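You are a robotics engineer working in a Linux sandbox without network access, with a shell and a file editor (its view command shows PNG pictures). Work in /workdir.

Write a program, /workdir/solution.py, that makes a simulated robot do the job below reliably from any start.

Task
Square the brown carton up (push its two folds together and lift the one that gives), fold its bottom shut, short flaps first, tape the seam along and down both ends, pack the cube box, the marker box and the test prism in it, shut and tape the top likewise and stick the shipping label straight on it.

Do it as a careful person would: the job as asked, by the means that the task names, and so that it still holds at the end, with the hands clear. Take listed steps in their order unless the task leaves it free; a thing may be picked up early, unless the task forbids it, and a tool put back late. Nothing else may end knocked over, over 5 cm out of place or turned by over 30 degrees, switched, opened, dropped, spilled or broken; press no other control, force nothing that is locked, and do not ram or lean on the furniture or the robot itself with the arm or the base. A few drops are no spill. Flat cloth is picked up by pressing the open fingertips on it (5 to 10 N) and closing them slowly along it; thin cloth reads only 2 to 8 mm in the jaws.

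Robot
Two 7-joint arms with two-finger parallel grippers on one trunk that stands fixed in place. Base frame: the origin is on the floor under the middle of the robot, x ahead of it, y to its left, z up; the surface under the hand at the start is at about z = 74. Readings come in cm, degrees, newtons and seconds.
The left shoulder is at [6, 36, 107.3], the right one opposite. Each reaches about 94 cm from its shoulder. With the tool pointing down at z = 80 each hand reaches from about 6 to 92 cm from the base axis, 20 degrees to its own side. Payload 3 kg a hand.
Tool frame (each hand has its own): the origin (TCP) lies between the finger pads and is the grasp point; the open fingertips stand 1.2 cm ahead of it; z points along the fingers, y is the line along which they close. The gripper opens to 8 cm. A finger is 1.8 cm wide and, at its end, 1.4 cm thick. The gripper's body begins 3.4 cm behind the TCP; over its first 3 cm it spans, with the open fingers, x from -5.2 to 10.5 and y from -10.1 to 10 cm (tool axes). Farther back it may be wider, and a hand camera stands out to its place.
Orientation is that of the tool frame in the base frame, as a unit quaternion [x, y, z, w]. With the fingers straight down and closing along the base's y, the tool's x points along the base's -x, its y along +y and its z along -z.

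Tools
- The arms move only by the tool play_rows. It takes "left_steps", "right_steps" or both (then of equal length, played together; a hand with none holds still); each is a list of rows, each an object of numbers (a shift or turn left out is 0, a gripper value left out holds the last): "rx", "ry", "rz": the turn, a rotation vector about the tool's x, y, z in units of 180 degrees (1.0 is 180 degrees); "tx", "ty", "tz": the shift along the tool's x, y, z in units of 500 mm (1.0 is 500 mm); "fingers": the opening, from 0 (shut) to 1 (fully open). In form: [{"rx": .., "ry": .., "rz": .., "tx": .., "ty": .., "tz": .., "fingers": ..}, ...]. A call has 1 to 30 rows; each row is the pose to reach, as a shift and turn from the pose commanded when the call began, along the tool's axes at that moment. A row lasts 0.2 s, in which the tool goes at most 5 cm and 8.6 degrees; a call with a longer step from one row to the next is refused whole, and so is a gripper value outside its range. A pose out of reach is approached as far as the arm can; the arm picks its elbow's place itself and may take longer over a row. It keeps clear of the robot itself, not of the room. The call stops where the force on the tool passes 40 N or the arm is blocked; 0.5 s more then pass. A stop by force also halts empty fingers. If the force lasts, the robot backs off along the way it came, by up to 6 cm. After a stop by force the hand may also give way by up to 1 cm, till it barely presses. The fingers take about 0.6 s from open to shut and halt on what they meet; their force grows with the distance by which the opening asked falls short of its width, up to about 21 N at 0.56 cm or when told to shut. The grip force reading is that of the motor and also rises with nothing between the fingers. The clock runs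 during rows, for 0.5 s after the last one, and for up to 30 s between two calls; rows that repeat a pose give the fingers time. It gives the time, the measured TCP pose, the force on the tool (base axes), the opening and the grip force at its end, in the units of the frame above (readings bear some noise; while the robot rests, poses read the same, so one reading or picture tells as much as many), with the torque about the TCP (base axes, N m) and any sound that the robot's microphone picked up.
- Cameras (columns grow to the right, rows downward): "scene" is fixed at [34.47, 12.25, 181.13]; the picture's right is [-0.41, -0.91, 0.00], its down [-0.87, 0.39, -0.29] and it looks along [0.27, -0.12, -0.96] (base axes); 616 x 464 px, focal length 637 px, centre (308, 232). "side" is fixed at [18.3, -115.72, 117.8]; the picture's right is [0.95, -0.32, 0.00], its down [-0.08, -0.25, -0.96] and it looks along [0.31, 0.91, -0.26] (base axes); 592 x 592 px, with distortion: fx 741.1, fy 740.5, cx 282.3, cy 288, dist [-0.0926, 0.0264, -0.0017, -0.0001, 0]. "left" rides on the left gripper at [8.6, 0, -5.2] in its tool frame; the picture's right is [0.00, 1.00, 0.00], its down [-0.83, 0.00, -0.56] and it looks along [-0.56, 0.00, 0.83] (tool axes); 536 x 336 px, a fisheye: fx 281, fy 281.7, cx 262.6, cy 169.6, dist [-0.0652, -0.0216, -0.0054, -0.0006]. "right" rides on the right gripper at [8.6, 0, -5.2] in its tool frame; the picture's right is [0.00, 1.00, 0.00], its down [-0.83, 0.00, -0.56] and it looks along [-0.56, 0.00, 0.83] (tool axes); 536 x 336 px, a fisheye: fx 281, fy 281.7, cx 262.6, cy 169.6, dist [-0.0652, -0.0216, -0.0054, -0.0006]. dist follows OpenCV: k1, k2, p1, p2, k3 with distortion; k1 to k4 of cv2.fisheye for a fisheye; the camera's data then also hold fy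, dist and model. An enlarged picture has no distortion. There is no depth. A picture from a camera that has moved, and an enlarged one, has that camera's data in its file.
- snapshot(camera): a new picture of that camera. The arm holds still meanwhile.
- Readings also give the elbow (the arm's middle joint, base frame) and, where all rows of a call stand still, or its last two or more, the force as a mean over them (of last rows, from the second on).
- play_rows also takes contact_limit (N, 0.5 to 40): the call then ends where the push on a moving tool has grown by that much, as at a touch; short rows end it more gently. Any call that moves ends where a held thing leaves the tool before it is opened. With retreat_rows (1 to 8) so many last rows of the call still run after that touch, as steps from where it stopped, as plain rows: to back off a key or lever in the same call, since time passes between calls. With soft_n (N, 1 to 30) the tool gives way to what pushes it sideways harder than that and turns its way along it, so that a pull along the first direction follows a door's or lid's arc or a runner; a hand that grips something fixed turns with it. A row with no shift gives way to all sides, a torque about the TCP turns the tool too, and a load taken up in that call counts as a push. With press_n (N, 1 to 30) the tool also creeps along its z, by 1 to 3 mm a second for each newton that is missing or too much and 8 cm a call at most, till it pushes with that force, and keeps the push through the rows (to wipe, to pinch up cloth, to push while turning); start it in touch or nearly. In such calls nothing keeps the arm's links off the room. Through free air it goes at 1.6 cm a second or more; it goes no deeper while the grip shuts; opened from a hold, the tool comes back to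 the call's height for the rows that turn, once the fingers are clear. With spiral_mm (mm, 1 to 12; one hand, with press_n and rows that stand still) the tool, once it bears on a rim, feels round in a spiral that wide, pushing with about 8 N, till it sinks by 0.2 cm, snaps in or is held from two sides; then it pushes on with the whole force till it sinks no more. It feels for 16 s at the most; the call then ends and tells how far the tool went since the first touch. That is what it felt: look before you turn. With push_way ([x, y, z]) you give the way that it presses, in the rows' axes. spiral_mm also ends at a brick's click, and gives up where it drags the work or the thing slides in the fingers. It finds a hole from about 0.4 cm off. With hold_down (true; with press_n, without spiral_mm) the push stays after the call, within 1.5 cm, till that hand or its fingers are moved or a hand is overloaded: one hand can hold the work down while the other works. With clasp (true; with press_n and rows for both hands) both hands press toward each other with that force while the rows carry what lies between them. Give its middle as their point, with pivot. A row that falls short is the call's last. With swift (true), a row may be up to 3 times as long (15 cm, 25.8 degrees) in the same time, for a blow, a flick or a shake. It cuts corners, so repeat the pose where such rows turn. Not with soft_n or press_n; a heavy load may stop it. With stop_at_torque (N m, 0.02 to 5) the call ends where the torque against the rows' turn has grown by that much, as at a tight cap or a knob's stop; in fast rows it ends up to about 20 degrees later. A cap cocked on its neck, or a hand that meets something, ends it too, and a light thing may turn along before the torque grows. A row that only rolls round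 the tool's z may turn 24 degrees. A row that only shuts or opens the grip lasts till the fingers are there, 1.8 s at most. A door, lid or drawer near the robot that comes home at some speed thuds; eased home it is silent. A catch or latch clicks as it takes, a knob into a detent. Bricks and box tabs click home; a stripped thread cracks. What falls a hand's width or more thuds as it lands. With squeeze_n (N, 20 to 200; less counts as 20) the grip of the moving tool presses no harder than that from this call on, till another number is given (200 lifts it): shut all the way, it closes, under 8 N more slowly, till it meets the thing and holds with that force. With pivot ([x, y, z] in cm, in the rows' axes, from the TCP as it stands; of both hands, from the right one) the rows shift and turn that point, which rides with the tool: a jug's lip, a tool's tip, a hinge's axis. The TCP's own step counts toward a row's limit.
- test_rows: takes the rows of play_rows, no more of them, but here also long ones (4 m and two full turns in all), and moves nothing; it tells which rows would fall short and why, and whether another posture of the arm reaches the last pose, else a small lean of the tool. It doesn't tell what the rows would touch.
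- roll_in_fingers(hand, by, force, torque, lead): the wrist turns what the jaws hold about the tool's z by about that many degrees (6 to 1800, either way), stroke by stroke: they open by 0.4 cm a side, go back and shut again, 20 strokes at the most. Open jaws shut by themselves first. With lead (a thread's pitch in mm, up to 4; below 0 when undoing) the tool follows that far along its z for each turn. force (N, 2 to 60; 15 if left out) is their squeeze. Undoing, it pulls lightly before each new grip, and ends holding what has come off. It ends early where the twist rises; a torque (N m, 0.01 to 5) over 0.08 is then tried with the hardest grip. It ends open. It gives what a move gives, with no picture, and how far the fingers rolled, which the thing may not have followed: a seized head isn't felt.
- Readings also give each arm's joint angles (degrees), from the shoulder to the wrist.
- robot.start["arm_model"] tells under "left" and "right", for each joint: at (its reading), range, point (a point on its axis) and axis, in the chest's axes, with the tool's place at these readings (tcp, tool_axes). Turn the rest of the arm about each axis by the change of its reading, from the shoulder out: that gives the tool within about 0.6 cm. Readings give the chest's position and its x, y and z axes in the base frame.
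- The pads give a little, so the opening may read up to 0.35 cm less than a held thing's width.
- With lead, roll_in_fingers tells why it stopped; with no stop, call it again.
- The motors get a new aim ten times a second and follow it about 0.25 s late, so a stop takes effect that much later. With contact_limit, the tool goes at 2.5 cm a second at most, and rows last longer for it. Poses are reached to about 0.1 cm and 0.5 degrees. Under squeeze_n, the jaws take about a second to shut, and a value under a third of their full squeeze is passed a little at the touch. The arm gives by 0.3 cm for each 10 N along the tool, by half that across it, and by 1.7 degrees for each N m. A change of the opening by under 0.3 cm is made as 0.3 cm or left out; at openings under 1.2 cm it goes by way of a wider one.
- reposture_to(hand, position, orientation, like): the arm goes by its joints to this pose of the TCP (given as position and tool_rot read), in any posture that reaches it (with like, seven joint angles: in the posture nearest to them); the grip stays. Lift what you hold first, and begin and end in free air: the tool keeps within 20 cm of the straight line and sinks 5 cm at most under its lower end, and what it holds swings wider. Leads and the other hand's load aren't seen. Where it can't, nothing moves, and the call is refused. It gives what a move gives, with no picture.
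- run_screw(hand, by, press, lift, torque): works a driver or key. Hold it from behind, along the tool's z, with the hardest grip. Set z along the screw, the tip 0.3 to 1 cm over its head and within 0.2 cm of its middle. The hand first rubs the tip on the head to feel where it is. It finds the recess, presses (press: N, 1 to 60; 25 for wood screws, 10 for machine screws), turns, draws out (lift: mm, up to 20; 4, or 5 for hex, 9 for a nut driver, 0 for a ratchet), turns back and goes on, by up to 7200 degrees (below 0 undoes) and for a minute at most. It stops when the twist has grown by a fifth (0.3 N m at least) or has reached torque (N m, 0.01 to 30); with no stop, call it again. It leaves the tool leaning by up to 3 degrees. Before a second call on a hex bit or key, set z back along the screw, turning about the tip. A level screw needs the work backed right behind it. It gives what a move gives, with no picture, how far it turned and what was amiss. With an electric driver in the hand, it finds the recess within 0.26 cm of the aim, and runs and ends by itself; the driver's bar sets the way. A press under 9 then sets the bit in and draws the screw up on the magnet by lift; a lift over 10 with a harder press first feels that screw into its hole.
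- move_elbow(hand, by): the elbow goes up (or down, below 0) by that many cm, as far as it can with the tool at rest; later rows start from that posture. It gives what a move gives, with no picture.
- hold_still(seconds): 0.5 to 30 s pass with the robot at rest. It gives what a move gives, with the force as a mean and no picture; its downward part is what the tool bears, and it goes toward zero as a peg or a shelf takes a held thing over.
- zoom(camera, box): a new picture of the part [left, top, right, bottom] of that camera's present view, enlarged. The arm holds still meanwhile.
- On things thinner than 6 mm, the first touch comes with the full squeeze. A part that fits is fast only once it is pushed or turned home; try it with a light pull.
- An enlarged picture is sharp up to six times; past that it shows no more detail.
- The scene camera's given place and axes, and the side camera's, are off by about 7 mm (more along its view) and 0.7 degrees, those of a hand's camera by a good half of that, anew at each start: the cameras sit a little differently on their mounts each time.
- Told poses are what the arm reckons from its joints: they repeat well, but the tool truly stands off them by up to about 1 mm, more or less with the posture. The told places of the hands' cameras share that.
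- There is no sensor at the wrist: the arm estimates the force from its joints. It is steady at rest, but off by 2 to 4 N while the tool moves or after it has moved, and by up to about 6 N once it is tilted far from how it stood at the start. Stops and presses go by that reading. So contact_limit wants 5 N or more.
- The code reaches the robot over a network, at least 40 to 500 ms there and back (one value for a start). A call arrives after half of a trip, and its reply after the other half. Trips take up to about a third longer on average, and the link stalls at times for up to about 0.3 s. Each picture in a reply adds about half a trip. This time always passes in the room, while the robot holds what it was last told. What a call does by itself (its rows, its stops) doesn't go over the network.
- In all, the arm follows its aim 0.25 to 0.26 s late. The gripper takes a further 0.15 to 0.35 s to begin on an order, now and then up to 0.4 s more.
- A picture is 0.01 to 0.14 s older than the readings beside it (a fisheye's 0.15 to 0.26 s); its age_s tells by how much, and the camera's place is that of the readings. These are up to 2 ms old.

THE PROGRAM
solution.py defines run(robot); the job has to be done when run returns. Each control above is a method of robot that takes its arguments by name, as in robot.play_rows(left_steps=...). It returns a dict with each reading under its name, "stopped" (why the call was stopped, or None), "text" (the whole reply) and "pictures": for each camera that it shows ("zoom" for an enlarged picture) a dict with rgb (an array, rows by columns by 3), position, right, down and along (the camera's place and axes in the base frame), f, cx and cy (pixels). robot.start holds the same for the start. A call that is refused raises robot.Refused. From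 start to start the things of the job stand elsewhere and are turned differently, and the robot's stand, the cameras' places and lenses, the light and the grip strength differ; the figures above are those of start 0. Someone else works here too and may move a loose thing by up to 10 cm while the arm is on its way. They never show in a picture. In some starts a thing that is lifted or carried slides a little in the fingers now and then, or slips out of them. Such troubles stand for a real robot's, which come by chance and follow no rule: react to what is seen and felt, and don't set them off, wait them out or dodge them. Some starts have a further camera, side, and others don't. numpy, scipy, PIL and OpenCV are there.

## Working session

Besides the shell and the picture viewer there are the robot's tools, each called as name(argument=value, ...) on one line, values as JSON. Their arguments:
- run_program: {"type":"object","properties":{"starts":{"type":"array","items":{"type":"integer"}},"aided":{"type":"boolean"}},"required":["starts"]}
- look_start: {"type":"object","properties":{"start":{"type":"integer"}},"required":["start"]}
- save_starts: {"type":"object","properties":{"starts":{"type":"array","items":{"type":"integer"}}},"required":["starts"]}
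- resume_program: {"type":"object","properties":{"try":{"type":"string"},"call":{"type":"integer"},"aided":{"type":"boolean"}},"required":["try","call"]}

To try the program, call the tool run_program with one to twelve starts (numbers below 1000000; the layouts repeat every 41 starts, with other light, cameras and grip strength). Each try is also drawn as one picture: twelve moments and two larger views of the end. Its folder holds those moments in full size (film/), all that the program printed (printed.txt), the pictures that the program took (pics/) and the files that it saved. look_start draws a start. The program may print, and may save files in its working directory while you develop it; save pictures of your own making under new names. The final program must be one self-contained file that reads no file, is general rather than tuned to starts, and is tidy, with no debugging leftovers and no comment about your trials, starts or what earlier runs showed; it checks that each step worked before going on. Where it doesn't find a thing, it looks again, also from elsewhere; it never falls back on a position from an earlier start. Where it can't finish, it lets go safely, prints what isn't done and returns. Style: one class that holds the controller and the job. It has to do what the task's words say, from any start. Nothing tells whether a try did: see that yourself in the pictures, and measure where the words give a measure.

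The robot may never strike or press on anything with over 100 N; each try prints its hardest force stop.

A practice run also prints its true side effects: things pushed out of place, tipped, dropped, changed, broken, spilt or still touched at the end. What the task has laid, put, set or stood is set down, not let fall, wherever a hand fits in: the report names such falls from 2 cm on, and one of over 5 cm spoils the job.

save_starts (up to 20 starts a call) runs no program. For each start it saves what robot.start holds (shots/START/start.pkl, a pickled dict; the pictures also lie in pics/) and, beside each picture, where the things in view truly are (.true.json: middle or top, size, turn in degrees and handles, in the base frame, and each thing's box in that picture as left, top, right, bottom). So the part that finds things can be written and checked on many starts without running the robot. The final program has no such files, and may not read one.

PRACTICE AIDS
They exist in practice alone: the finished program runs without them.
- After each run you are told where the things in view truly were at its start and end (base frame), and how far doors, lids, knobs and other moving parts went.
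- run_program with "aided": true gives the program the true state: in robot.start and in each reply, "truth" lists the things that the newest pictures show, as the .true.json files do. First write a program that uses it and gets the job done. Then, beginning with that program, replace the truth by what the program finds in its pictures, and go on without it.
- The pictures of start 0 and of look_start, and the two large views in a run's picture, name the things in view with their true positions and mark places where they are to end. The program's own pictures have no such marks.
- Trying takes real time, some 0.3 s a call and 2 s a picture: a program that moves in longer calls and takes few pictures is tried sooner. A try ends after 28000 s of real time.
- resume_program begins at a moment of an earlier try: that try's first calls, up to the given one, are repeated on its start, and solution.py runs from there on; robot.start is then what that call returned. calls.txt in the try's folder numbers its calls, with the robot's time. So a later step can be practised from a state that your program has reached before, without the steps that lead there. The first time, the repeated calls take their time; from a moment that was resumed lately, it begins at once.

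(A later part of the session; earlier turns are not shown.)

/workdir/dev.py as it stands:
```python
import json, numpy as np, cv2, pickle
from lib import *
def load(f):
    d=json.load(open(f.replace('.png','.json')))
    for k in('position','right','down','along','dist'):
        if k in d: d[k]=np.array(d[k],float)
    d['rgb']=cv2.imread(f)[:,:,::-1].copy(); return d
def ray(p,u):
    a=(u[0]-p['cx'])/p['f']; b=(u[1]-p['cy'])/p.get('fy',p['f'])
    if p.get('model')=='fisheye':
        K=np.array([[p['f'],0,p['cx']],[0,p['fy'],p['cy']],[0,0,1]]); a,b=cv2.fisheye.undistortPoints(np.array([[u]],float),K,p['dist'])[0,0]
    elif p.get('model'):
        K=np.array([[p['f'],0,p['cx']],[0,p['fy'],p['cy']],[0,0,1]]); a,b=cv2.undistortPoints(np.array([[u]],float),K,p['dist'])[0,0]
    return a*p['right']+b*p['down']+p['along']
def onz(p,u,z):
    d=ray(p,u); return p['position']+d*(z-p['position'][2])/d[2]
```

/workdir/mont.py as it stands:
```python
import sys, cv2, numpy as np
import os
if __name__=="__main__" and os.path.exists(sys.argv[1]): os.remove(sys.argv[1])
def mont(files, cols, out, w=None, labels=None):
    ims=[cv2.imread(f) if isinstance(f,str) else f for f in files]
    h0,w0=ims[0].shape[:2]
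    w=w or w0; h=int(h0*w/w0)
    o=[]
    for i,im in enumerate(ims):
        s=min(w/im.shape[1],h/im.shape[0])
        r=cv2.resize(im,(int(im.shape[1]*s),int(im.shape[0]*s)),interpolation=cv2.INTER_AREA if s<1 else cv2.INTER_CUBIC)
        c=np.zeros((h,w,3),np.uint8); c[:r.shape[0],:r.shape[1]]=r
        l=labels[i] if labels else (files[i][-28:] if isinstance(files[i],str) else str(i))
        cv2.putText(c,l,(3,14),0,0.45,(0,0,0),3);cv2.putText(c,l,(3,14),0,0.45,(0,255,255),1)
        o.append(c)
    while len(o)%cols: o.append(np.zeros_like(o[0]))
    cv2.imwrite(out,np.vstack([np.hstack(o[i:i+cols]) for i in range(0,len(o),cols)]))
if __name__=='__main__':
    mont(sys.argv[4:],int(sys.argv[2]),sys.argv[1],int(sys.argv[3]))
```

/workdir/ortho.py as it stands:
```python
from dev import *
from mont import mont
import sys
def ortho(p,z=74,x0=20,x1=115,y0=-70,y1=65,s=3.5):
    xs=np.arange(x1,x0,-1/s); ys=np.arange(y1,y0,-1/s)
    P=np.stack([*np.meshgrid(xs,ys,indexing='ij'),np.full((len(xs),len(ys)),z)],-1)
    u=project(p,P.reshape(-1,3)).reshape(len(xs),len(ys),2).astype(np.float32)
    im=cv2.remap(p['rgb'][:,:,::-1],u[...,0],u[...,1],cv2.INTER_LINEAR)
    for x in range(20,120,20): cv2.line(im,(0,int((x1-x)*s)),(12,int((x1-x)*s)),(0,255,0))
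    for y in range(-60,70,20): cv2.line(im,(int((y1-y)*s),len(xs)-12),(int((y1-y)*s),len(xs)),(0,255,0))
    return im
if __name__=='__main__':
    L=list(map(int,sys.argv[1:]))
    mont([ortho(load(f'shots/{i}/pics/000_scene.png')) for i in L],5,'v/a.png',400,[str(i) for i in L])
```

run_program(starts=[1,7,11,23,26,30,34,39], aided=true)

```text
start 1: the program ran to its end; ended at 7 s after 6 calls; force stops 0; side effects: none; picture: runs/038_start1/film.png
truly, at the start (base frame, cm): brown carton middle [64.1, -9.6, 74.2], turned -77.0 degrees; cube box middle [60.9, 10.4, 75.5], turned 113.0 degrees; brown carton inside top [59.8, -10.7, 82.3], turned -77.0 degrees; marker box middle [77.4, 16.1, 75.7], turned -13.0 degrees; test prism middle [61.5, 29.4, 75.8], turned 125.0 degrees; shipping label middle [75.8, 30.3, 81.5], turned -108.0 degrees; brown carton back bottom flap middle [58.9, -27.3, 75.1], turned to 0.0 degrees (shut 90.0, open 0.0); brown carton back wall middle [67.8, -25.2, 75.1], turned to 178.0 degrees (shut 90.0, open 0.0); brown carton right bottom flap middle [60.0, -30.1, 74.5], turned to -0.0 degrees (shut 90.0, open 0.0); brown carton right wall middle [68.5, -28.2, 74.5], turned to 2.0 degrees (shut 90.0, open 0.0); brown carton back top flap middle [76.7, -23.1, 75.1], turned to 0.0 degrees (shut 90.0, open 0.0); brown carton front bottom flap middle [55.2, -11.7, 74.2], turned to 0.0 degrees (shut 90.0, open 0.0); brown carton right top flap middle [77.0, -26.1, 74.5], turned to -0.0 degrees (shut 90.0, open 0.0); brown carton left bottom flap middle [54.9, -8.7, 74.8], turned to 0.0 degrees (shut 90.0, open 0.0); brown carton left wall middle [63.4, -6.7, 74.8], turned to 2.0 degrees (shut 90.0, open 0.0);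 red tape gun middle [74.6, -46.8, 76.9], turned 24.0 degrees
truly, at the end (base frame, cm): brown carton middle [64.1, -9.6, 74.2], turned -77.0 degrees; cube box middle [60.9, 10.4, 75.5], turned 113.0 degrees; brown carton inside top [59.8, -10.7, 82.3], turned -77.0 degrees; marker box middle [77.4, 16.1, 75.7], turned -13.0 degrees; test prism middle [61.5, 29.4, 75.8], turned 125.0 degrees; shipping label middle [75.8, 30.3, 81.5], turned -108.0 degrees; brown carton left bottom flap middle [54.9, -8.7, 74.8], turned to 0.0 degrees (shut 90.0, open 0.0); label feeder middle [78.3, 29.5, 77.7], turned -108.0 degrees; brown carton front bottom flap middle [55.2, -11.7, 74.2], turned to 0.0 degrees (shut 90.0, open 0.0); brown carton left wall middle [63.4, -6.7, 74.8], turned to 2.0 degrees (shut 90.0, open 0.0); brown carton back bottom flap middle [58.9, -27.3, 75.1], turned to 0.0 degrees (shut 90.0, open 0.0)
truly, parts that move: brown carton back bottom flap turns from 90 (shut) to 0 (open) degrees: 0 at the start, 0 to 0 on the way, 0 at the end; brown carton back wall turns from 90 (shut) to 0 (open) degrees: 178 at the start, 178 to 178 on the way, 178 at the end; brown carton right bottom flap turns from 90 (shut) to 0 (open) degrees: -0 at the start, -0 to -0 on the way, -0 at the end; brown carton right wall turns from 90 (shut) to 0 (open) degrees: 2 at the start, 2 to 2 on the way, 2 at the end; brown carton back top flap turns from 90 (shut) to 0 (open) degrees: 0 at the start, 0 to 0 on the way, 0 at the end; brown carton front bottom flap turns from 90 (shut) to 0 (open) degrees: 0 at the start, 0 to 0 on the way, 0 at the end; brown carton right top flap turns from 90 (shut) to 0 (open) degrees: -0 at the start, -0 to -0 on the way, -0 at the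 end; brown carton left bottom flap turns from 90 (shut) to 0 (open) degrees: 0 at the start, 0 to 0 on the way, 0 at the end

start 7: the program ran to its end; ended at 6 s after 6 calls; force stops 0; side effects: none; picture: runs/038_start7/film.png
truly, at the start (base frame, cm): brown carton middle [71.6, -15.6, 74.2], turned -69.0 degrees; cube box middle [57.1, 12.4, 75.5], turned 123.0 degrees; brown carton inside top [67.5, -17.2, 82.3], turned -69.0 degrees; marker box middle [71.5, 9.9, 75.7], turned -45.0 degrees; test prism middle [68.3, 27.1, 75.8], turned 138.0 degrees; shipping label middle [84.6, 23.3, 81.5], turned -109.0 degrees; brown carton left bottom flap middle [62.4, -15.9, 74.8], turned to 0.0 degrees (shut 90.0, open 0.0); brown carton front bottom flap middle [63.1, -18.9, 74.2], turned to 0.0 degrees (shut 90.0, open 0.0); brown carton left wall middle [70.6, -12.8, 74.8], turned to 2.0 degrees (shut 90.0, open 0.0); brown carton back bottom flap middle [68.8, -33.8, 75.1], turned to 0.0 degrees (shut 90.0, open 0.0); brown carton right bottom flap middle [70.2, -36.5, 74.5], turned to -0.0 degrees (shut 90.0, open 0.0); brown carton back wall middle [77.3, -30.6, 75.1], turned to 178.0 degrees (shut 90.0, open 0.0); brown carton left top flap middle [78.7, -9.7, 74.8], turned to 0.0 degrees (shut 90.0, open 0.0); brown carton front top flap middle [80.2, -12.4, 74.2], turned to 0.0 degrees (shut 90.0, open 0.0); label feeder middle [87.1, 22.4, 77.7], turned -109.0 degrees; brown carton back top flap middle [85.8, -27.4, 75.1], turned to 0.0 degrees (shut 90.0, open 0.0)
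truly, at the end (base frame, cm): brown carton middle [71.6, -15.6, 74.2], turned -69.0 degrees; cube box middle [57.1, 12.4, 75.5], turned 123.0 degrees; brown carton inside top [67.5, -17.2, 82.3], turned -69.0 degrees; marker box middle [71.5, 9.9, 75.7], turned -45.0 degrees; test prism middle [68.3, 27.1, 75.8], turned 138.0 degrees; shipping label middle [84.6, 23.3, 81.5], turned -109.0 degrees; brown carton left bottom flap middle [62.4, -15.9, 74.8], turned to 0.0 degrees (shut 90.0, open 0.0); brown carton front bottom flap middle [63.1, -18.9, 74.2], turned to 0.0 degrees (shut 90.0, open 0.0)
truly, parts that move: brown carton left bottom flap turns from 90 (shut) to 0 (open) degrees: 0 at the start, 0 to 0 on the way, 0 at the end; brown carton front bottom flap turns from 90 (shut) to 0 (open) degrees: 0 at the start, 0 to 0 on the way, 0 at the end; brown carton left wall turns from 90 (shut) to 0 (open) degrees: 2 at the start, 2 to 2 on the way, 2 at the end; brown carton back bottom flap turns from 90 (shut) to 0 (open) degrees: 0 at the start, 0 to 0 on the way, 0 at the end; brown carton right bottom flap turns from 90 (shut) to 0 (open) degrees: -0 at the start, -0 to -0 on the way, -0 at the end; brown carton back wall turns from 90 (shut) to 0 (open) degrees: 178 at the start, 178 to 178 on the way, 178 at the end; brown carton left top flap turns from 90 (shut) to 0 (open) degrees: 0 at the start, 0 to 0 on the way, 0 at the end; brown carton front top flap turns from 90 (shut) to 0 (open) degrees: 0 at the start, 0 to 0 on the way, 0 at the end

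start 11: the program ran to its end; ended at 6 s after 6 calls; force stops 0; side effects: none; picture: runs/038_start11/film.png
truly, at the start (base frame, cm): brown carton middle [61.9, -13.4, 74.2], turned -105.0 degrees; cube box middle [45.0, 8.6, 75.5], turned 99.0 degrees; brown carton inside top [57.6, -12.2, 82.3], turned -105.0 degrees; marker box middle [64.4, 14.4, 75.7], turned -58.0 degrees; test prism middle [53.6, 24.8, 75.8], turned 143.0 degrees; shipping label middle [63.1, 27.4, 81.5], turned -89.0 degrees; label feeder middle [65.7, 27.4, 77.7], turned -89.0 degrees; brown carton left wall middle [62.7, -10.5, 74.8], turned to 2.0 degrees (shut 90.0, open 0.0); brown carton back wall middle [57.8, -28.8, 75.1], turned to 178.0 degrees (shut 90.0, open 0.0); brown carton left top flap middle [71.1, -12.7, 74.8], turned to 0.0 degrees (shut 90.0, open 0.0); brown carton front top flap middle [70.7, -15.7, 74.2], turned to 0.0 degrees (shut 90.0, open 0.0); brown carton back top flap middle [66.6, -31.2, 75.1], turned to 0.0 degrees (shut 90.0, open 0.0); leaflet middle [86.2, -11.7, 87.3], turned -97.0 degrees; brown carton right wall middle [57.0, -31.7, 74.5], turned to 2.0 degrees (shut 90.0, open 0.0); brown carton right top flap middle [65.4, -34.0, 74.5], turned to -0.0 degrees (shut 90.0, open 0.0); brown carton left bottom flap middle [54.2, -8.2, 74.8], turned to 0.0 degrees (shut 90.0, open 0.0)
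truly, at the end (base frame, cm): brown carton middle [61.9, -13.4, 74.2], turned -105.0 degrees; cube box middle [45.0, 8.6, 75.5], turned 99.0 degrees; brown carton inside top [57.6, -12.2, 82.3], turned -105.0 degrees; marker box middle [64.4, 14.4, 75.7], turned -58.0 degrees; test prism middle [53.6, 24.8, 75.8], turned 143.0 degrees; shipping label middle [63.1, 27.4, 81.5], turned -89.0 degrees; label feeder middle [65.7, 27.4, 77.7], turned -89.0 degrees; brown carton left bottom flap middle [54.2, -8.2, 74.8], turned to 0.0 degrees (shut 90.0, open 0.0); brown carton front bottom flap middle [53.1, -11.0, 74.2], turned to 0.0 degrees (shut 90.0, open 0.0); brown carton left wall middle [62.7, -10.5, 74.8], turned to 2.0 degrees (shut 90.0, open 0.0); brown carton back bottom flap middle [49.0, -26.5, 75.1], turned to 0.0 degrees (shut 90.0, open 0.0); brown carton back wall middle [57.8, -28.8, 75.1], turned to 178.0 degrees (shut 90.0, open 0.0)
truly, parts that move: brown carton left wall turns from 90 (shut) to 0 (open) degrees: 2 at the start, 2 to 2 on the way, 2 at the end; brown carton back wall turns from 90 (shut) to 0 (open) degrees: 178 at the start, 178 to 178 on the way, 178 at the end; brown carton left top flap turns from 90 (shut) to 0 (open) degrees: 0 at the start, 0 to 0 on the way, 0 at the end; brown carton front top flap turns from 90 (shut) to 0 (open) degrees: 0 at the start, 0 to 0 on the way, 0 at the end; brown carton back top flap turns from 90 (shut) to 0 (open) degrees: 0 at the start, 0 to 0 on the way, 0 at the end; brown carton right wall turns from 90 (shut) to 0 (open) degrees: 2 at the start, 2 to 2 on the way, 2 at the end; brown carton right top flap turns from 90 (shut) to 0 (open) degrees: -0 at the start, -0 to -0 on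 the way, -0 at the end; brown carton left bottom flap turns from 90 (shut) to 0 (open) degrees: 0 at the start, 0 to 0 on the way, 0 at the end

start 23: the program ran to its end; ended at 5 s after 6 calls; force stops 0; side effects: none; picture: runs/038_start23/film.png
truly, at the start (base frame, cm): brown carton middle [55.9, -9.0, 74.2], turned -4.0 degrees; cube box middle [46.9, 21.0, 75.5], turned -107.0 degrees; brown carton inside top [55.6, -13.4, 82.3], turned -4.0 degrees; marker box middle [62.2, 13.4, 75.7], turned -163.0 degrees; test prism middle [50.3, 35.9, 75.8], turned -10.0 degrees; shipping label middle [76.1, 15.7, 81.5], turned -118.0 degrees; brown carton left bottom flap middle [52.3, -17.5, 74.8], turned to 0.0 degrees (shut 90.0, open 0.0); brown carton front bottom flap middle [55.3, -18.1, 74.2], turned to 0.0 degrees (shut 90.0, open 0.0); brown carton left wall middle [52.9, -8.8, 74.8], turned to 2.0 degrees (shut 90.0, open 0.0); brown carton left top flap middle [53.5, -0.1, 74.8], turned to 0.0 degrees (shut 90.0, open 0.0); brown carton front top flap middle [56.5, 0.1, 74.2], turned to 0.0 degrees (shut 90.0, open 0.0); brown carton back bottom flap middle [71.3, -19.1, 75.1], turned to 0.0 degrees (shut 90.0, open 0.0); brown carton back wall middle [71.9, -10.0, 75.1], turned to 178.0 degrees (shut 90.0, open 0.0); label feeder middle [78.4, 14.5, 77.7], turned -118.0 degrees; brown carton right bottom flap middle [74.3, -18.9, 74.5], turned to -0.0 degrees (shut 90.0, open 0.0); brown carton back top flap middle [72.4, -0.9, 75.1], turned to 0.0 degrees (shut 90.0, open 0.0)
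truly, at the end (base frame, cm): brown carton middle [55.9, -9.0, 74.2], turned -4.0 degrees; cube box middle [46.9, 21.0, 75.5], turned -107.0 degrees; brown carton inside top [55.6, -13.4, 82.3], turned -4.0 degrees; marker box middle [62.2, 13.4, 75.7], turned -163.0 degrees; test prism middle [50.3, 35.9, 75.8], turned -10.0 degrees; shipping label middle [76.1, 15.7, 81.5], turned -118.0 degrees; brown carton left wall middle [52.9, -8.8, 74.8], turned to 2.0 degrees (shut 90.0, open 0.0); brown carton left bottom flap middle [52.3, -17.5, 74.8], turned to 0.0 degrees (shut 90.0, open 0.0); brown carton front bottom flap middle [55.3, -18.1, 74.2], turned to 0.0 degrees (shut 90.0, open 0.0); brown carton left top flap middle [53.5, -0.1, 74.8], turned to 0.0 degrees (shut 90.0, open 0.0); brown carton front top flap middle [56.5, 0.1, 74.2], turned to 0.0 degrees (shut 90.0, open 0.0); label feeder middle [78.4, 14.5, 77.7], turned -118.0 degrees
truly, parts that move: brown carton left bottom flap turns from 90 (shut) to 0 (open) degrees: 0 at the start, 0 to 0 on the way, 0 at the end; brown carton front bottom flap turns from 90 (shut) to 0 (open) degrees: 0 at the start, 0 to 0 on the way, 0 at the end; brown carton left wall turns from 90 (shut) to 0 (open) degrees: 2 at the start, 2 to 2 on the way, 2 at the end; brown carton left top flap turns from 90 (shut) to 0 (open) degrees: 0 at the start, 0 to 0 on the way, 0 at the end; brown carton front top flap turns from 90 (shut) to 0 (open) degrees: 0 at the start, 0 to 0 on the way, 0 at the end; brown carton back bottom flap turns from 90 (shut) to 0 (open) degrees: 0 at the start, 0 to 0 on the way, 0 at the end; brown carton back wall turns from 90 (shut) to 0 (open) degrees: 178 at the start, 178 to 178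 on the way, 178 at the end; brown carton right bottom flap turns from 90 (shut) to 0 (open) degrees: -0 at the start, -0 to -0 on the way, -0 at the end

start 26: the program ran to its end; ended at 6 s after 6 calls; force stops 0; side effects: none; picture: runs/038_start26/film.png
truly, at the start (base frame, cm): brown carton middle [54.2, -5.0, 74.2], turned -71.0 degrees; cube box middle [47.4, 27.3, 75.5], turned 82.0 degrees; brown carton inside top [50.0, -6.4, 82.3], turned -71.0 degrees; marker box middle [57.4, 19.4, 75.7], turned 60.0 degrees; test prism middle [56.4, 33.7, 75.8], turned -153.0 degrees; shipping label middle [73.1, 18.6, 81.5], turned -108.0 degrees; brown carton back wall middle [59.3, -20.2, 75.1], turned to 178.0 degrees (shut 90.0, open 0.0); brown carton back top flap middle [67.9, -17.3, 75.1], turned to 0.0 degrees (shut 90.0, open 0.0); brown carton left wall middle [53.2, -2.2, 74.8], turned to 2.0 degrees (shut 90.0, open 0.0); brown carton right wall middle [60.2, -23.1, 74.5], turned to 2.0 degrees (shut 90.0, open 0.0); brown carton front top flap middle [62.8, -2.1, 74.2], turned to 0.0 degrees (shut 90.0, open 0.0); brown carton left top flap middle [61.5, 0.6, 74.8], turned to 0.0 degrees (shut 90.0, open 0.0); brown carton back bottom flap middle [50.6, -23.1, 75.1], turned to 0.0 degrees (shut 90.0, open 0.0); brown carton front bottom flap middle [45.5, -7.9, 74.2], turned to 0.0 degrees (shut 90.0, open 0.0); brown carton left bottom flap middle [44.9, -5.0, 74.8], turned to 0.0 degrees (shut 90.0, open 0.0); brown carton right bottom flap middle [51.9, -25.8, 74.5], turned to -0.0 degrees (shut 90.0, open 0.0)
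truly, at the end (base frame, cm): brown carton middle [54.2, -5.0, 74.2], turned -71.0 degrees; cube box middle [47.4, 27.3, 75.5], turned 82.0 degrees; brown carton inside top [50.0, -6.4, 82.3], turned -71.0 degrees; marker box middle [57.4, 19.4, 75.7], turned 60.0 degrees; test prism middle [56.4, 33.7, 75.8], turned -153.0 degrees; shipping label middle [73.1, 18.6, 81.5], turned -108.0 degrees; label feeder middle [75.6, 17.8, 77.7], turned -108.0 degrees; brown carton left bottom flap middle [44.9, -5.0, 74.8], turned to 0.0 degrees (shut 90.0, open 0.0); brown carton front bottom flap middle [45.5, -7.9, 74.2], turned to 0.0 degrees (shut 90.0, open 0.0); brown carton back bottom flap middle [50.6, -23.1, 75.1], turned to 0.0 degrees (shut 90.0, open 0.0); brown carton left wall middle [53.2, -2.2, 74.8], turned to 2.0 degrees (shut 90.0, open 0.0); brown carton back wall middle [59.3, -20.2, 75.1], turned to 178.0 degrees (shut 90.0, open 0.0); brown carton right bottom flap middle [51.9, -25.8, 74.5], turned to -0.0 degrees (shut 90.0, open 0.0); brown carton right wall middle [60.2, -23.1, 74.5], turned to 2.0 degrees (shut 90.0, open 0.0); brown carton left top flap middle [61.5, 0.6, 74.8], turned to 0.0 degrees (shut 90.0, open 0.0); brown carton front top flap middle [62.8, -2.1, 74.2], turned to 0.0 degrees (shut 90.0, open 0.0)
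truly, parts that move: brown carton back wall turns from 90 (shut) to 0 (open) degrees: 178 at the start, 178 to 178 on the way, 178 at the end; brown carton back top flap turns from 90 (shut) to 0 (open) degrees: 0 at the start, 0 to 0 on the way, 0 at the end; brown carton left wall turns from 90 (shut) to 0 (open) degrees: 2 at the start, 2 to 2 on the way, 2 at the end; brown carton right wall turns from 90 (shut) to 0 (open) degrees: 2 at the start, 2 to 2 on the way, 2 at the end; brown carton front top flap turns from 90 (shut) to 0 (open) degrees: 0 at the start, 0 to 0 on the way, 0 at the end; brown carton left top flap turns from 90 (shut) to 0 (open) degrees: 0 at the start, 0 to 0 on the way, 0 at the end; brown carton back bottom flap turns from 90 (shut) to 0 (open) degrees: 0 at the start, 0 to 0 on the way, 0 at the end; brown carton front bottom flap turns from 90 (shut) to 0 (open) degrees: 0 at the start, 0 to 0 on the way, 0 at the end

start 30: the program ran to its end; ended at 5 s after 6 calls; force stops 0; side effects: none; picture: runs/038_start30/film.png
truly, at the start (base frame, cm): cube box middle [54.9, 3.6, 75.5], turned -4.0 degrees; brown carton inside top [70.0, -5.3, 82.3], turned -142.0 degrees; marker box middle [59.5, 18.1, 75.7], turned -72.0 degrees; test prism middle [56.5, 30.8, 75.8], turned -108.0 degrees; shipping label middle [81.2, 19.7, 81.5], turned -116.0 degrees; brown carton back top flap middle [65.8, -25.9, 75.1], turned to 0.0 degrees (shut 90.0, open 0.0); brown carton right top flap middle [63.2, -27.4, 74.5], turned to -0.0 degrees (shut 90.0, open 0.0); brown carton back wall middle [60.2, -18.7, 75.1], turned to 178.0 degrees (shut 90.0, open 0.0); brown carton right wall middle [57.8, -20.6,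 74.5], turned to 2.0 degrees (shut 90.0, open 0.0); brown carton right bottom flap middle [52.4, -13.7, 74.5], turned to -0.0 degrees (shut 90.0, open 0.0); brown carton back bottom flap middle [54.6, -11.5, 75.1], turned to 0.0 degrees (shut 90.0, open 0.0); red tape gun middle [69.5, -46.9, 76.9], turned -21.0 degrees; brown carton front top flap middle [78.4, -16.1, 74.2], turned to 0.0 degrees (shut 90.0, open 0.0); brown carton left top flap middle [80.5, -13.9, 74.8], turned to 0.0 degrees (shut 90.0, open 0.0); brown carton left wall middle [75.2, -7.0, 74.8], turned to 2.0 degrees (shut 90.0, open 0.0); brown carton front bottom flap middle [67.2, -1.7, 74.2], turned to 0.0 degrees (shut 90.0, open 0.0)
truly, at the end (base frame, cm): cube box middle [54.9, 3.6, 75.5], turned -4.0 degrees; brown carton inside top [70.0, -5.3, 82.3], turned -142.0 degrees; marker box middle [59.5, 18.1, 75.7], turned -72.0 degrees; test prism middle [56.5, 30.8, 75.8], turned -108.0 degrees; shipping label middle [81.2, 19.7, 81.5], turned -116.0 degrees; brown carton back bottom flap middle [54.6, -11.5, 75.1], turned to 0.0 degrees (shut 90.0, open 0.0); brown carton right bottom flap middle [52.4, -13.7, 74.5], turned to -0.0 degrees (shut 90.0, open 0.0); brown carton back wall middle [60.2, -18.7, 75.1], turned to 178.0 degrees (shut 90.0, open 0.0); brown carton right wall middle [57.8, -20.6, 74.5], turned to 2.0 degrees (shut 90.0, open 0.0)
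truly, parts that move: brown carton back top flap turns from 90 (shut) to 0 (open) degrees: 0 at the start, 0 to 0 on the way, 0 at the end; brown carton right top flap turns from 90 (shut) to 0 (open) degrees: -0 at the start, -0 to -0 on the way, -0 at the end; brown carton back wall turns from 90 (shut) to 0 (open) degrees: 178 at the start, 178 to 178 on the way, 178 at the end; brown carton right wall turns from 90 (shut) to 0 (open) degrees: 2 at the start, 2 to 2 on the way, 2 at the end; brown carton right bottom flap turns from 90 (shut) to 0 (open) degrees: -0 at the start, -0 to -0 on the way, -0 at the end; brown carton back bottom flap turns from 90 (shut) to 0 (open) degrees: 0 at the start, 0 to 0 on the way, 0 at the end; brown carton front top flap turns from 90 (shut) to 0 (open) degrees: 0 at the start, 0 to 0 on the way, 0 at the end; brown carton left top flap turns from 90 (shut) to 0 (open) degrees: 0 at the start, 0 to 0 on the way, 0 at the end

start 34: the program ran to its end; ended at 9 s after 6 calls; force stops 0; side effects: none; picture: runs/038_start34/film.png
truly, at the start (base frame, cm): brown carton middle [50.2, -4.2, 74.2], turned -89.0 degrees; cube box middle [31.5, 7.1, 75.5], turned 51.0 degrees; brown carton inside top [45.7, -4.3, 82.3], turned -89.0 degrees; marker box middle [41.9, 14.7, 75.7], turned 106.0 degrees; test prism middle [36.3, 29.3, 75.8], turned -48.0 degrees; shipping label middle [62.5, 16.6, 81.5], turned -114.0 degrees; brown carton back wall middle [50.5, -20.2, 75.1], turned to 178.0 degrees (shut 90.0, open 0.0); label feeder middle [64.9, 15.5, 77.7], turned -114.0 degrees; brown carton back bottom flap middle [41.4, -20.4, 75.1], turned to 0.0 degrees (shut 90.0, open 0.0); brown carton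 back top flap middle [59.6, -20.0, 75.1], turned to 0.0 degrees (shut 90.0, open 0.0); brown carton right wall middle [50.6, -23.2, 74.5], turned to 2.0 degrees (shut 90.0, open 0.0); brown carton left wall middle [50.1, -1.2, 74.8], turned to 2.0 degrees (shut 90.0, open 0.0); brown carton front bottom flap middle [41.0, -4.4, 74.2], turned to 0.0 degrees (shut 90.0, open 0.0); brown carton front top flap middle [59.3, -4.0, 74.2], turned to 0.0 degrees (shut 90.0, open 0.0); brown carton right bottom flap middle [41.8, -23.4, 74.5], turned to -0.0 degrees (shut 90.0, open 0.0); brown carton right top flap middle [59.3, -23.0, 74.5], turned to -0.0 degrees (shut 90.0, open 0.0)
truly, at the end (base frame, cm): brown carton middle [50.2, -4.2, 74.2], turned -89.0 degrees; cube box middle [31.5, 7.1, 75.5], turned 51.0 degrees; brown carton inside top [45.7, -4.3, 82.3], turned -89.0 degrees; marker box middle [41.9, 14.7, 75.7], turned 106.0 degrees; test prism middle [36.3, 29.3, 75.8], turned -48.0 degrees; shipping label middle [62.5, 16.6, 81.5], turned -114.0 degrees; label feeder middle [64.9, 15.5, 77.7], turned -114.0 degrees; brown carton back wall middle [50.5, -20.2, 75.1], turned to 178.0 degrees (shut 90.0, open 0.0); brown carton left wall middle [50.1, -1.2, 74.8], turned to 2.0 degrees (shut 90.0, open 0.0); brown carton back bottom flap middle [41.4, -20.4, 75.1], turned to 0.0 degrees (shut 90.0, open 0.0); brown carton back top flap middle [59.6, -20.0, 75.1], turned to 0.0 degrees (shut 90.0, open 0.0); brown carton right wall middle [50.6, -23.2, 74.5], turned to 2.0 degrees (shut 90.0, open 0.0); brown carton left bottom flap middle [41.3, -1.4, 74.8], turned to 0.0 degrees (shut 90.0, open 0.0); brown carton front bottom flap middle [41.0, -4.4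, 74.2], turned to 0.0 degrees (shut 90.0, open 0.0); brown carton left top flap middle [58.8, -1.0, 74.8], turned to 0.0 degrees (shut 90.0, open 0.0); brown carton front top flap middle [59.3, -4.0, 74.2], turned to 0.0 degrees (shut 90.0, open 0.0)
truly, parts that move: brown carton back wall turns from 90 (shut) to 0 (open) degrees: 178 at the start, 178 to 178 on the way, 178 at the end; brown carton back bottom flap turns from 90 (shut) to 0 (open) degrees: 0 at the start, 0 to 0 on the way, 0 at the end; brown carton back top flap turns from 90 (shut) to 0 (open) degrees: 0 at the start, 0 to 0 on the way, 0 at the end; brown carton right wall turns from 90 (shut) to 0 (open) degrees: 2 at the start, 2 to 2 on the way, 2 at the end; brown carton left wall turns from 90 (shut) to 0 (open) degrees: 2 at the start, 2 to 2 on the way, 2 at the end; brown carton front bottom flap turns from 90 (shut) to 0 (open) degrees: 0 at the start, 0 to 0 on the way, 0 at the end; brown carton front top flap turns from 90 (shut) to 0 (open) degrees: 0 at the start, 0 to 0 on the way, 0 at the end; brown carton right bottom flap turns from 90 (shut) to 0 (open) degrees: -0 at the start, -0 to -0 on the way, -0 at the end

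start 39: the program ran to its end; ended at 8 s after 6 calls; force stops 0; side effects: none; picture: runs/038_start39/film.png
truly, at the start (base frame, cm): brown carton middle [50.7, -6.7, 74.2], turned -37.0 degrees; cube box middle [59.2, 30.7, 75.5], turned -15.0 degrees; brown carton inside top [48.0, -10.3, 82.3], turned -37.0 degrees; marker box middle [41.6, 15.1, 75.7], turned 25.0 degrees; test prism middle [42.1, 33.9, 75.8], turned -173.0 degrees; shipping label middle [62.5, 14.2, 81.5], turned -65.0 degrees; brown carton back bottom flap middle [57.9, -23.6, 75.1], turned to 0.0 degrees (shut 90.0, open 0.0); brown carton right bottom flap middle [60.5, -25.1, 74.5], turned to -0.0 degrees (shut 90.0, open 0.0); brown carton back wall middle [63.4, -16.3, 75.1], turned to 178.0 degrees (shut 90.0, open 0.0); brown carton back top flap middle [68.9, -9.1, 75.1], turned to 0.0 degrees (shut 90.0, open 0.0); red tape gun middle [55.2, -46.8, 76.9], turned 9.0 degrees; leaflet middle [88.3, -24.6, 87.3], turned -102.0 degrees; label feeder middle [64.8, 15.3, 77.7], turned -65.0 degrees; brown carton front bottom flap middle [45.1, -14.0, 74.2], turned to 0.0 degrees (shut 90.0, open 0.0); brown carton left bottom flap middle [43.0, -11.9, 74.8], turned to 0.0 degrees (shut 90.0, open 0.0); brown carton left wall middle [48.2, -4.9, 74.8], turned to 2.0 degrees (shut 90.0, open 0.0)
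truly, at the end (base frame, cm): brown carton middle [50.7, -6.7, 74.2], turned -37.0 degrees; cube box middle [59.2, 30.7, 75.5], turned -15.0 degrees; brown carton inside top [48.0, -10.3, 82.3], turned -37.0 degrees; marker box middle [41.6, 15.1, 75.7], turned 25.0 degrees; test prism middle [42.1, 33.9, 75.8], turned -173.0 degrees; shipping label middle [62.5, 14.2, 81.5], turned -65.0 degrees; label feeder middle [64.8, 15.3, 77.7], turned -65.0 degrees; brown carton left bottom flap middle [43.0, -11.9, 74.8], turned to 0.0 degrees (shut 90.0, open 0.0); brown carton left wall middle [48.2, -4.9, 74.8], turned to 2.0 degrees (shut 90.0, open 0.0); brown carton front bottom flap middle [45.1, -14.0, 74.2], turned to 0.0 degrees (shut 90.0, open 0.0); brown carton back bottom flap middle [57.9, -23.6, 75.1], turned to 0.0 degrees (shut 90.0, open 0.0); brown carton back wall middle [63.4, -16.3, 75.1], turned to 178.0 degrees (shut 90.0, open 0.0); brown carton left top flap middle [53.5, 2.1, 74.8], turned to 0.0 degrees (shut 90.0, open 0.0); brown carton front top flap middle [56.2, 0.6, 74.2], turned to 0.0 degrees (shut 90.0, open 0.0); brown carton right bottom flap middle [60.5, -25.1, 74.5], turned to -0.0 degrees (shut 90.0, open 0.0)
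truly, parts that move: brown carton back bottom flap turns from 90 (shut) to 0 (open) degrees: 0 at the start, 0 to 0 on the way, 0 at the end; brown carton right bottom flap turns from 90 (shut) to 0 (open) degrees: -0 at the start, -0 to -0 on the way, -0 at the end; brown carton back wall turns from 90 (shut) to 0 (open) degrees: 178 at the start, 178 to 178 on the way, 178 at the end; brown carton back top flap turns from 90 (shut) to 0 (open) degrees: 0 at the start, 0 to 0 on the way, 0 at the end; brown carton front bottom flap turns from 90 (shut) to 0 (open) degrees: 0 at the start, 0 to 0 on the way, 0 at the end; brown carton left bottom flap turns from 90 (shut) to 0 (open) degrees: 0 at the start, 0 to 0 on the way, 0 at the end; brown carton left wall turns from 90 (shut) to 0 (open) degrees: 2 at the start, 2 to 2 on the way, 2 at the end; brown carton left top flap turns from 90 (shut) to 0 (open) degrees: 0 at the start, 0 to 0 on the way, 0 at the end
```

```bash
cd /workdir; ls -la --time-style=full-iso runs/04*/ runs/038*/ runs/039*/| grep -E "runs|survey|film.png"
```

```text
runs/038_start1/:
-rw-r--r--  1 agent agent  887932 1970-01-01 00:00:00.000000000 +0000 film.png
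-rw-r--r--  1 agent agent 2177936 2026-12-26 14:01:46.548484209 +0000 survey.pkl
runs/038_start11/:
-rw-r--r--  1 agent agent  888224 1970-01-01 00:00:00.000000000 +0000 film.png
-rw-r--r--  1 agent agent 2179964 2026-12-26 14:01:20.292779600 +0000 survey.pkl
runs/038_start23/:
-rw-r--r--  1 agent agent  911161 1970-01-01 00:00:00.000000000 +0000 film.png
-rw-r--r--  1 agent agent 2179254 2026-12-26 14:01:43.622216192 +0000 survey.pkl
runs/038_start26/:
-rw-r--r--  1 agent agent  949398 1970-01-01 00:00:00.000000000 +0000 film.png
-rw-r--r--  1 agent agent 2182370 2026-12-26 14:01:22.133179216 +0000 survey.pkl
runs/038_start30/:
-rw-r--r--  1 agent agent  856783 1970-01-01 00:00:00.000000000 +0000 film.png
-rw-r--r--  1 agent agent 2177368 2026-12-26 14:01:21.234607033 +0000 survey.pkl
runs/038_start34/:
-rw-r--r--  1 agent agent  945788 1970-01-01 00:00:00.000000000 +0000 film.png
-rw-r--r--  1 agent agent 2183547 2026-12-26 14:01:46.101421020 +0000 survey.pkl
runs/038_start39/:
-rw-r--r--  1 agent agent  909526 1970-01-01 00:00:00.000000000 +0000 film.png
-rw-r--r--  1 agent agent 2181134 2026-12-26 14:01:23.576032808 +0000 survey.pkl
runs/038_start7/:
-rw-r--r--  1 agent agent  877473 1970-01-01 00:00:00.000000000 +0000 film.png
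-rw-r--r--  1 agent agent 2176806 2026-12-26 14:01:46.070658218 +0000 survey.pklls: cannot access 'runs/04*/': No such file or directory
ls: cannot access 'runs/039*/': No such file or directory
```

```bash
cd /workdir
python3 - <<'E'
import pickle
from ortho import *
ims=[];lab=[]
for s in(1,7,11,23,26,30,34,39):
    d=pickle.load(open(f'runs/038_start{s}/survey.pkl','rb'))
    a=ortho(d[0][1],x0=15,x1=115,y0=-100,y1=60,s=4); b=ortho(d[1][1],x0=15,x1=115,y0=-100,y1=60,s=4); b[:,:220]=a[:,:220]; ims.append(b); lab.append(str(s))
mont(ims,3,'v/a.png',640,lab)
E
```

```text
(no output)
```

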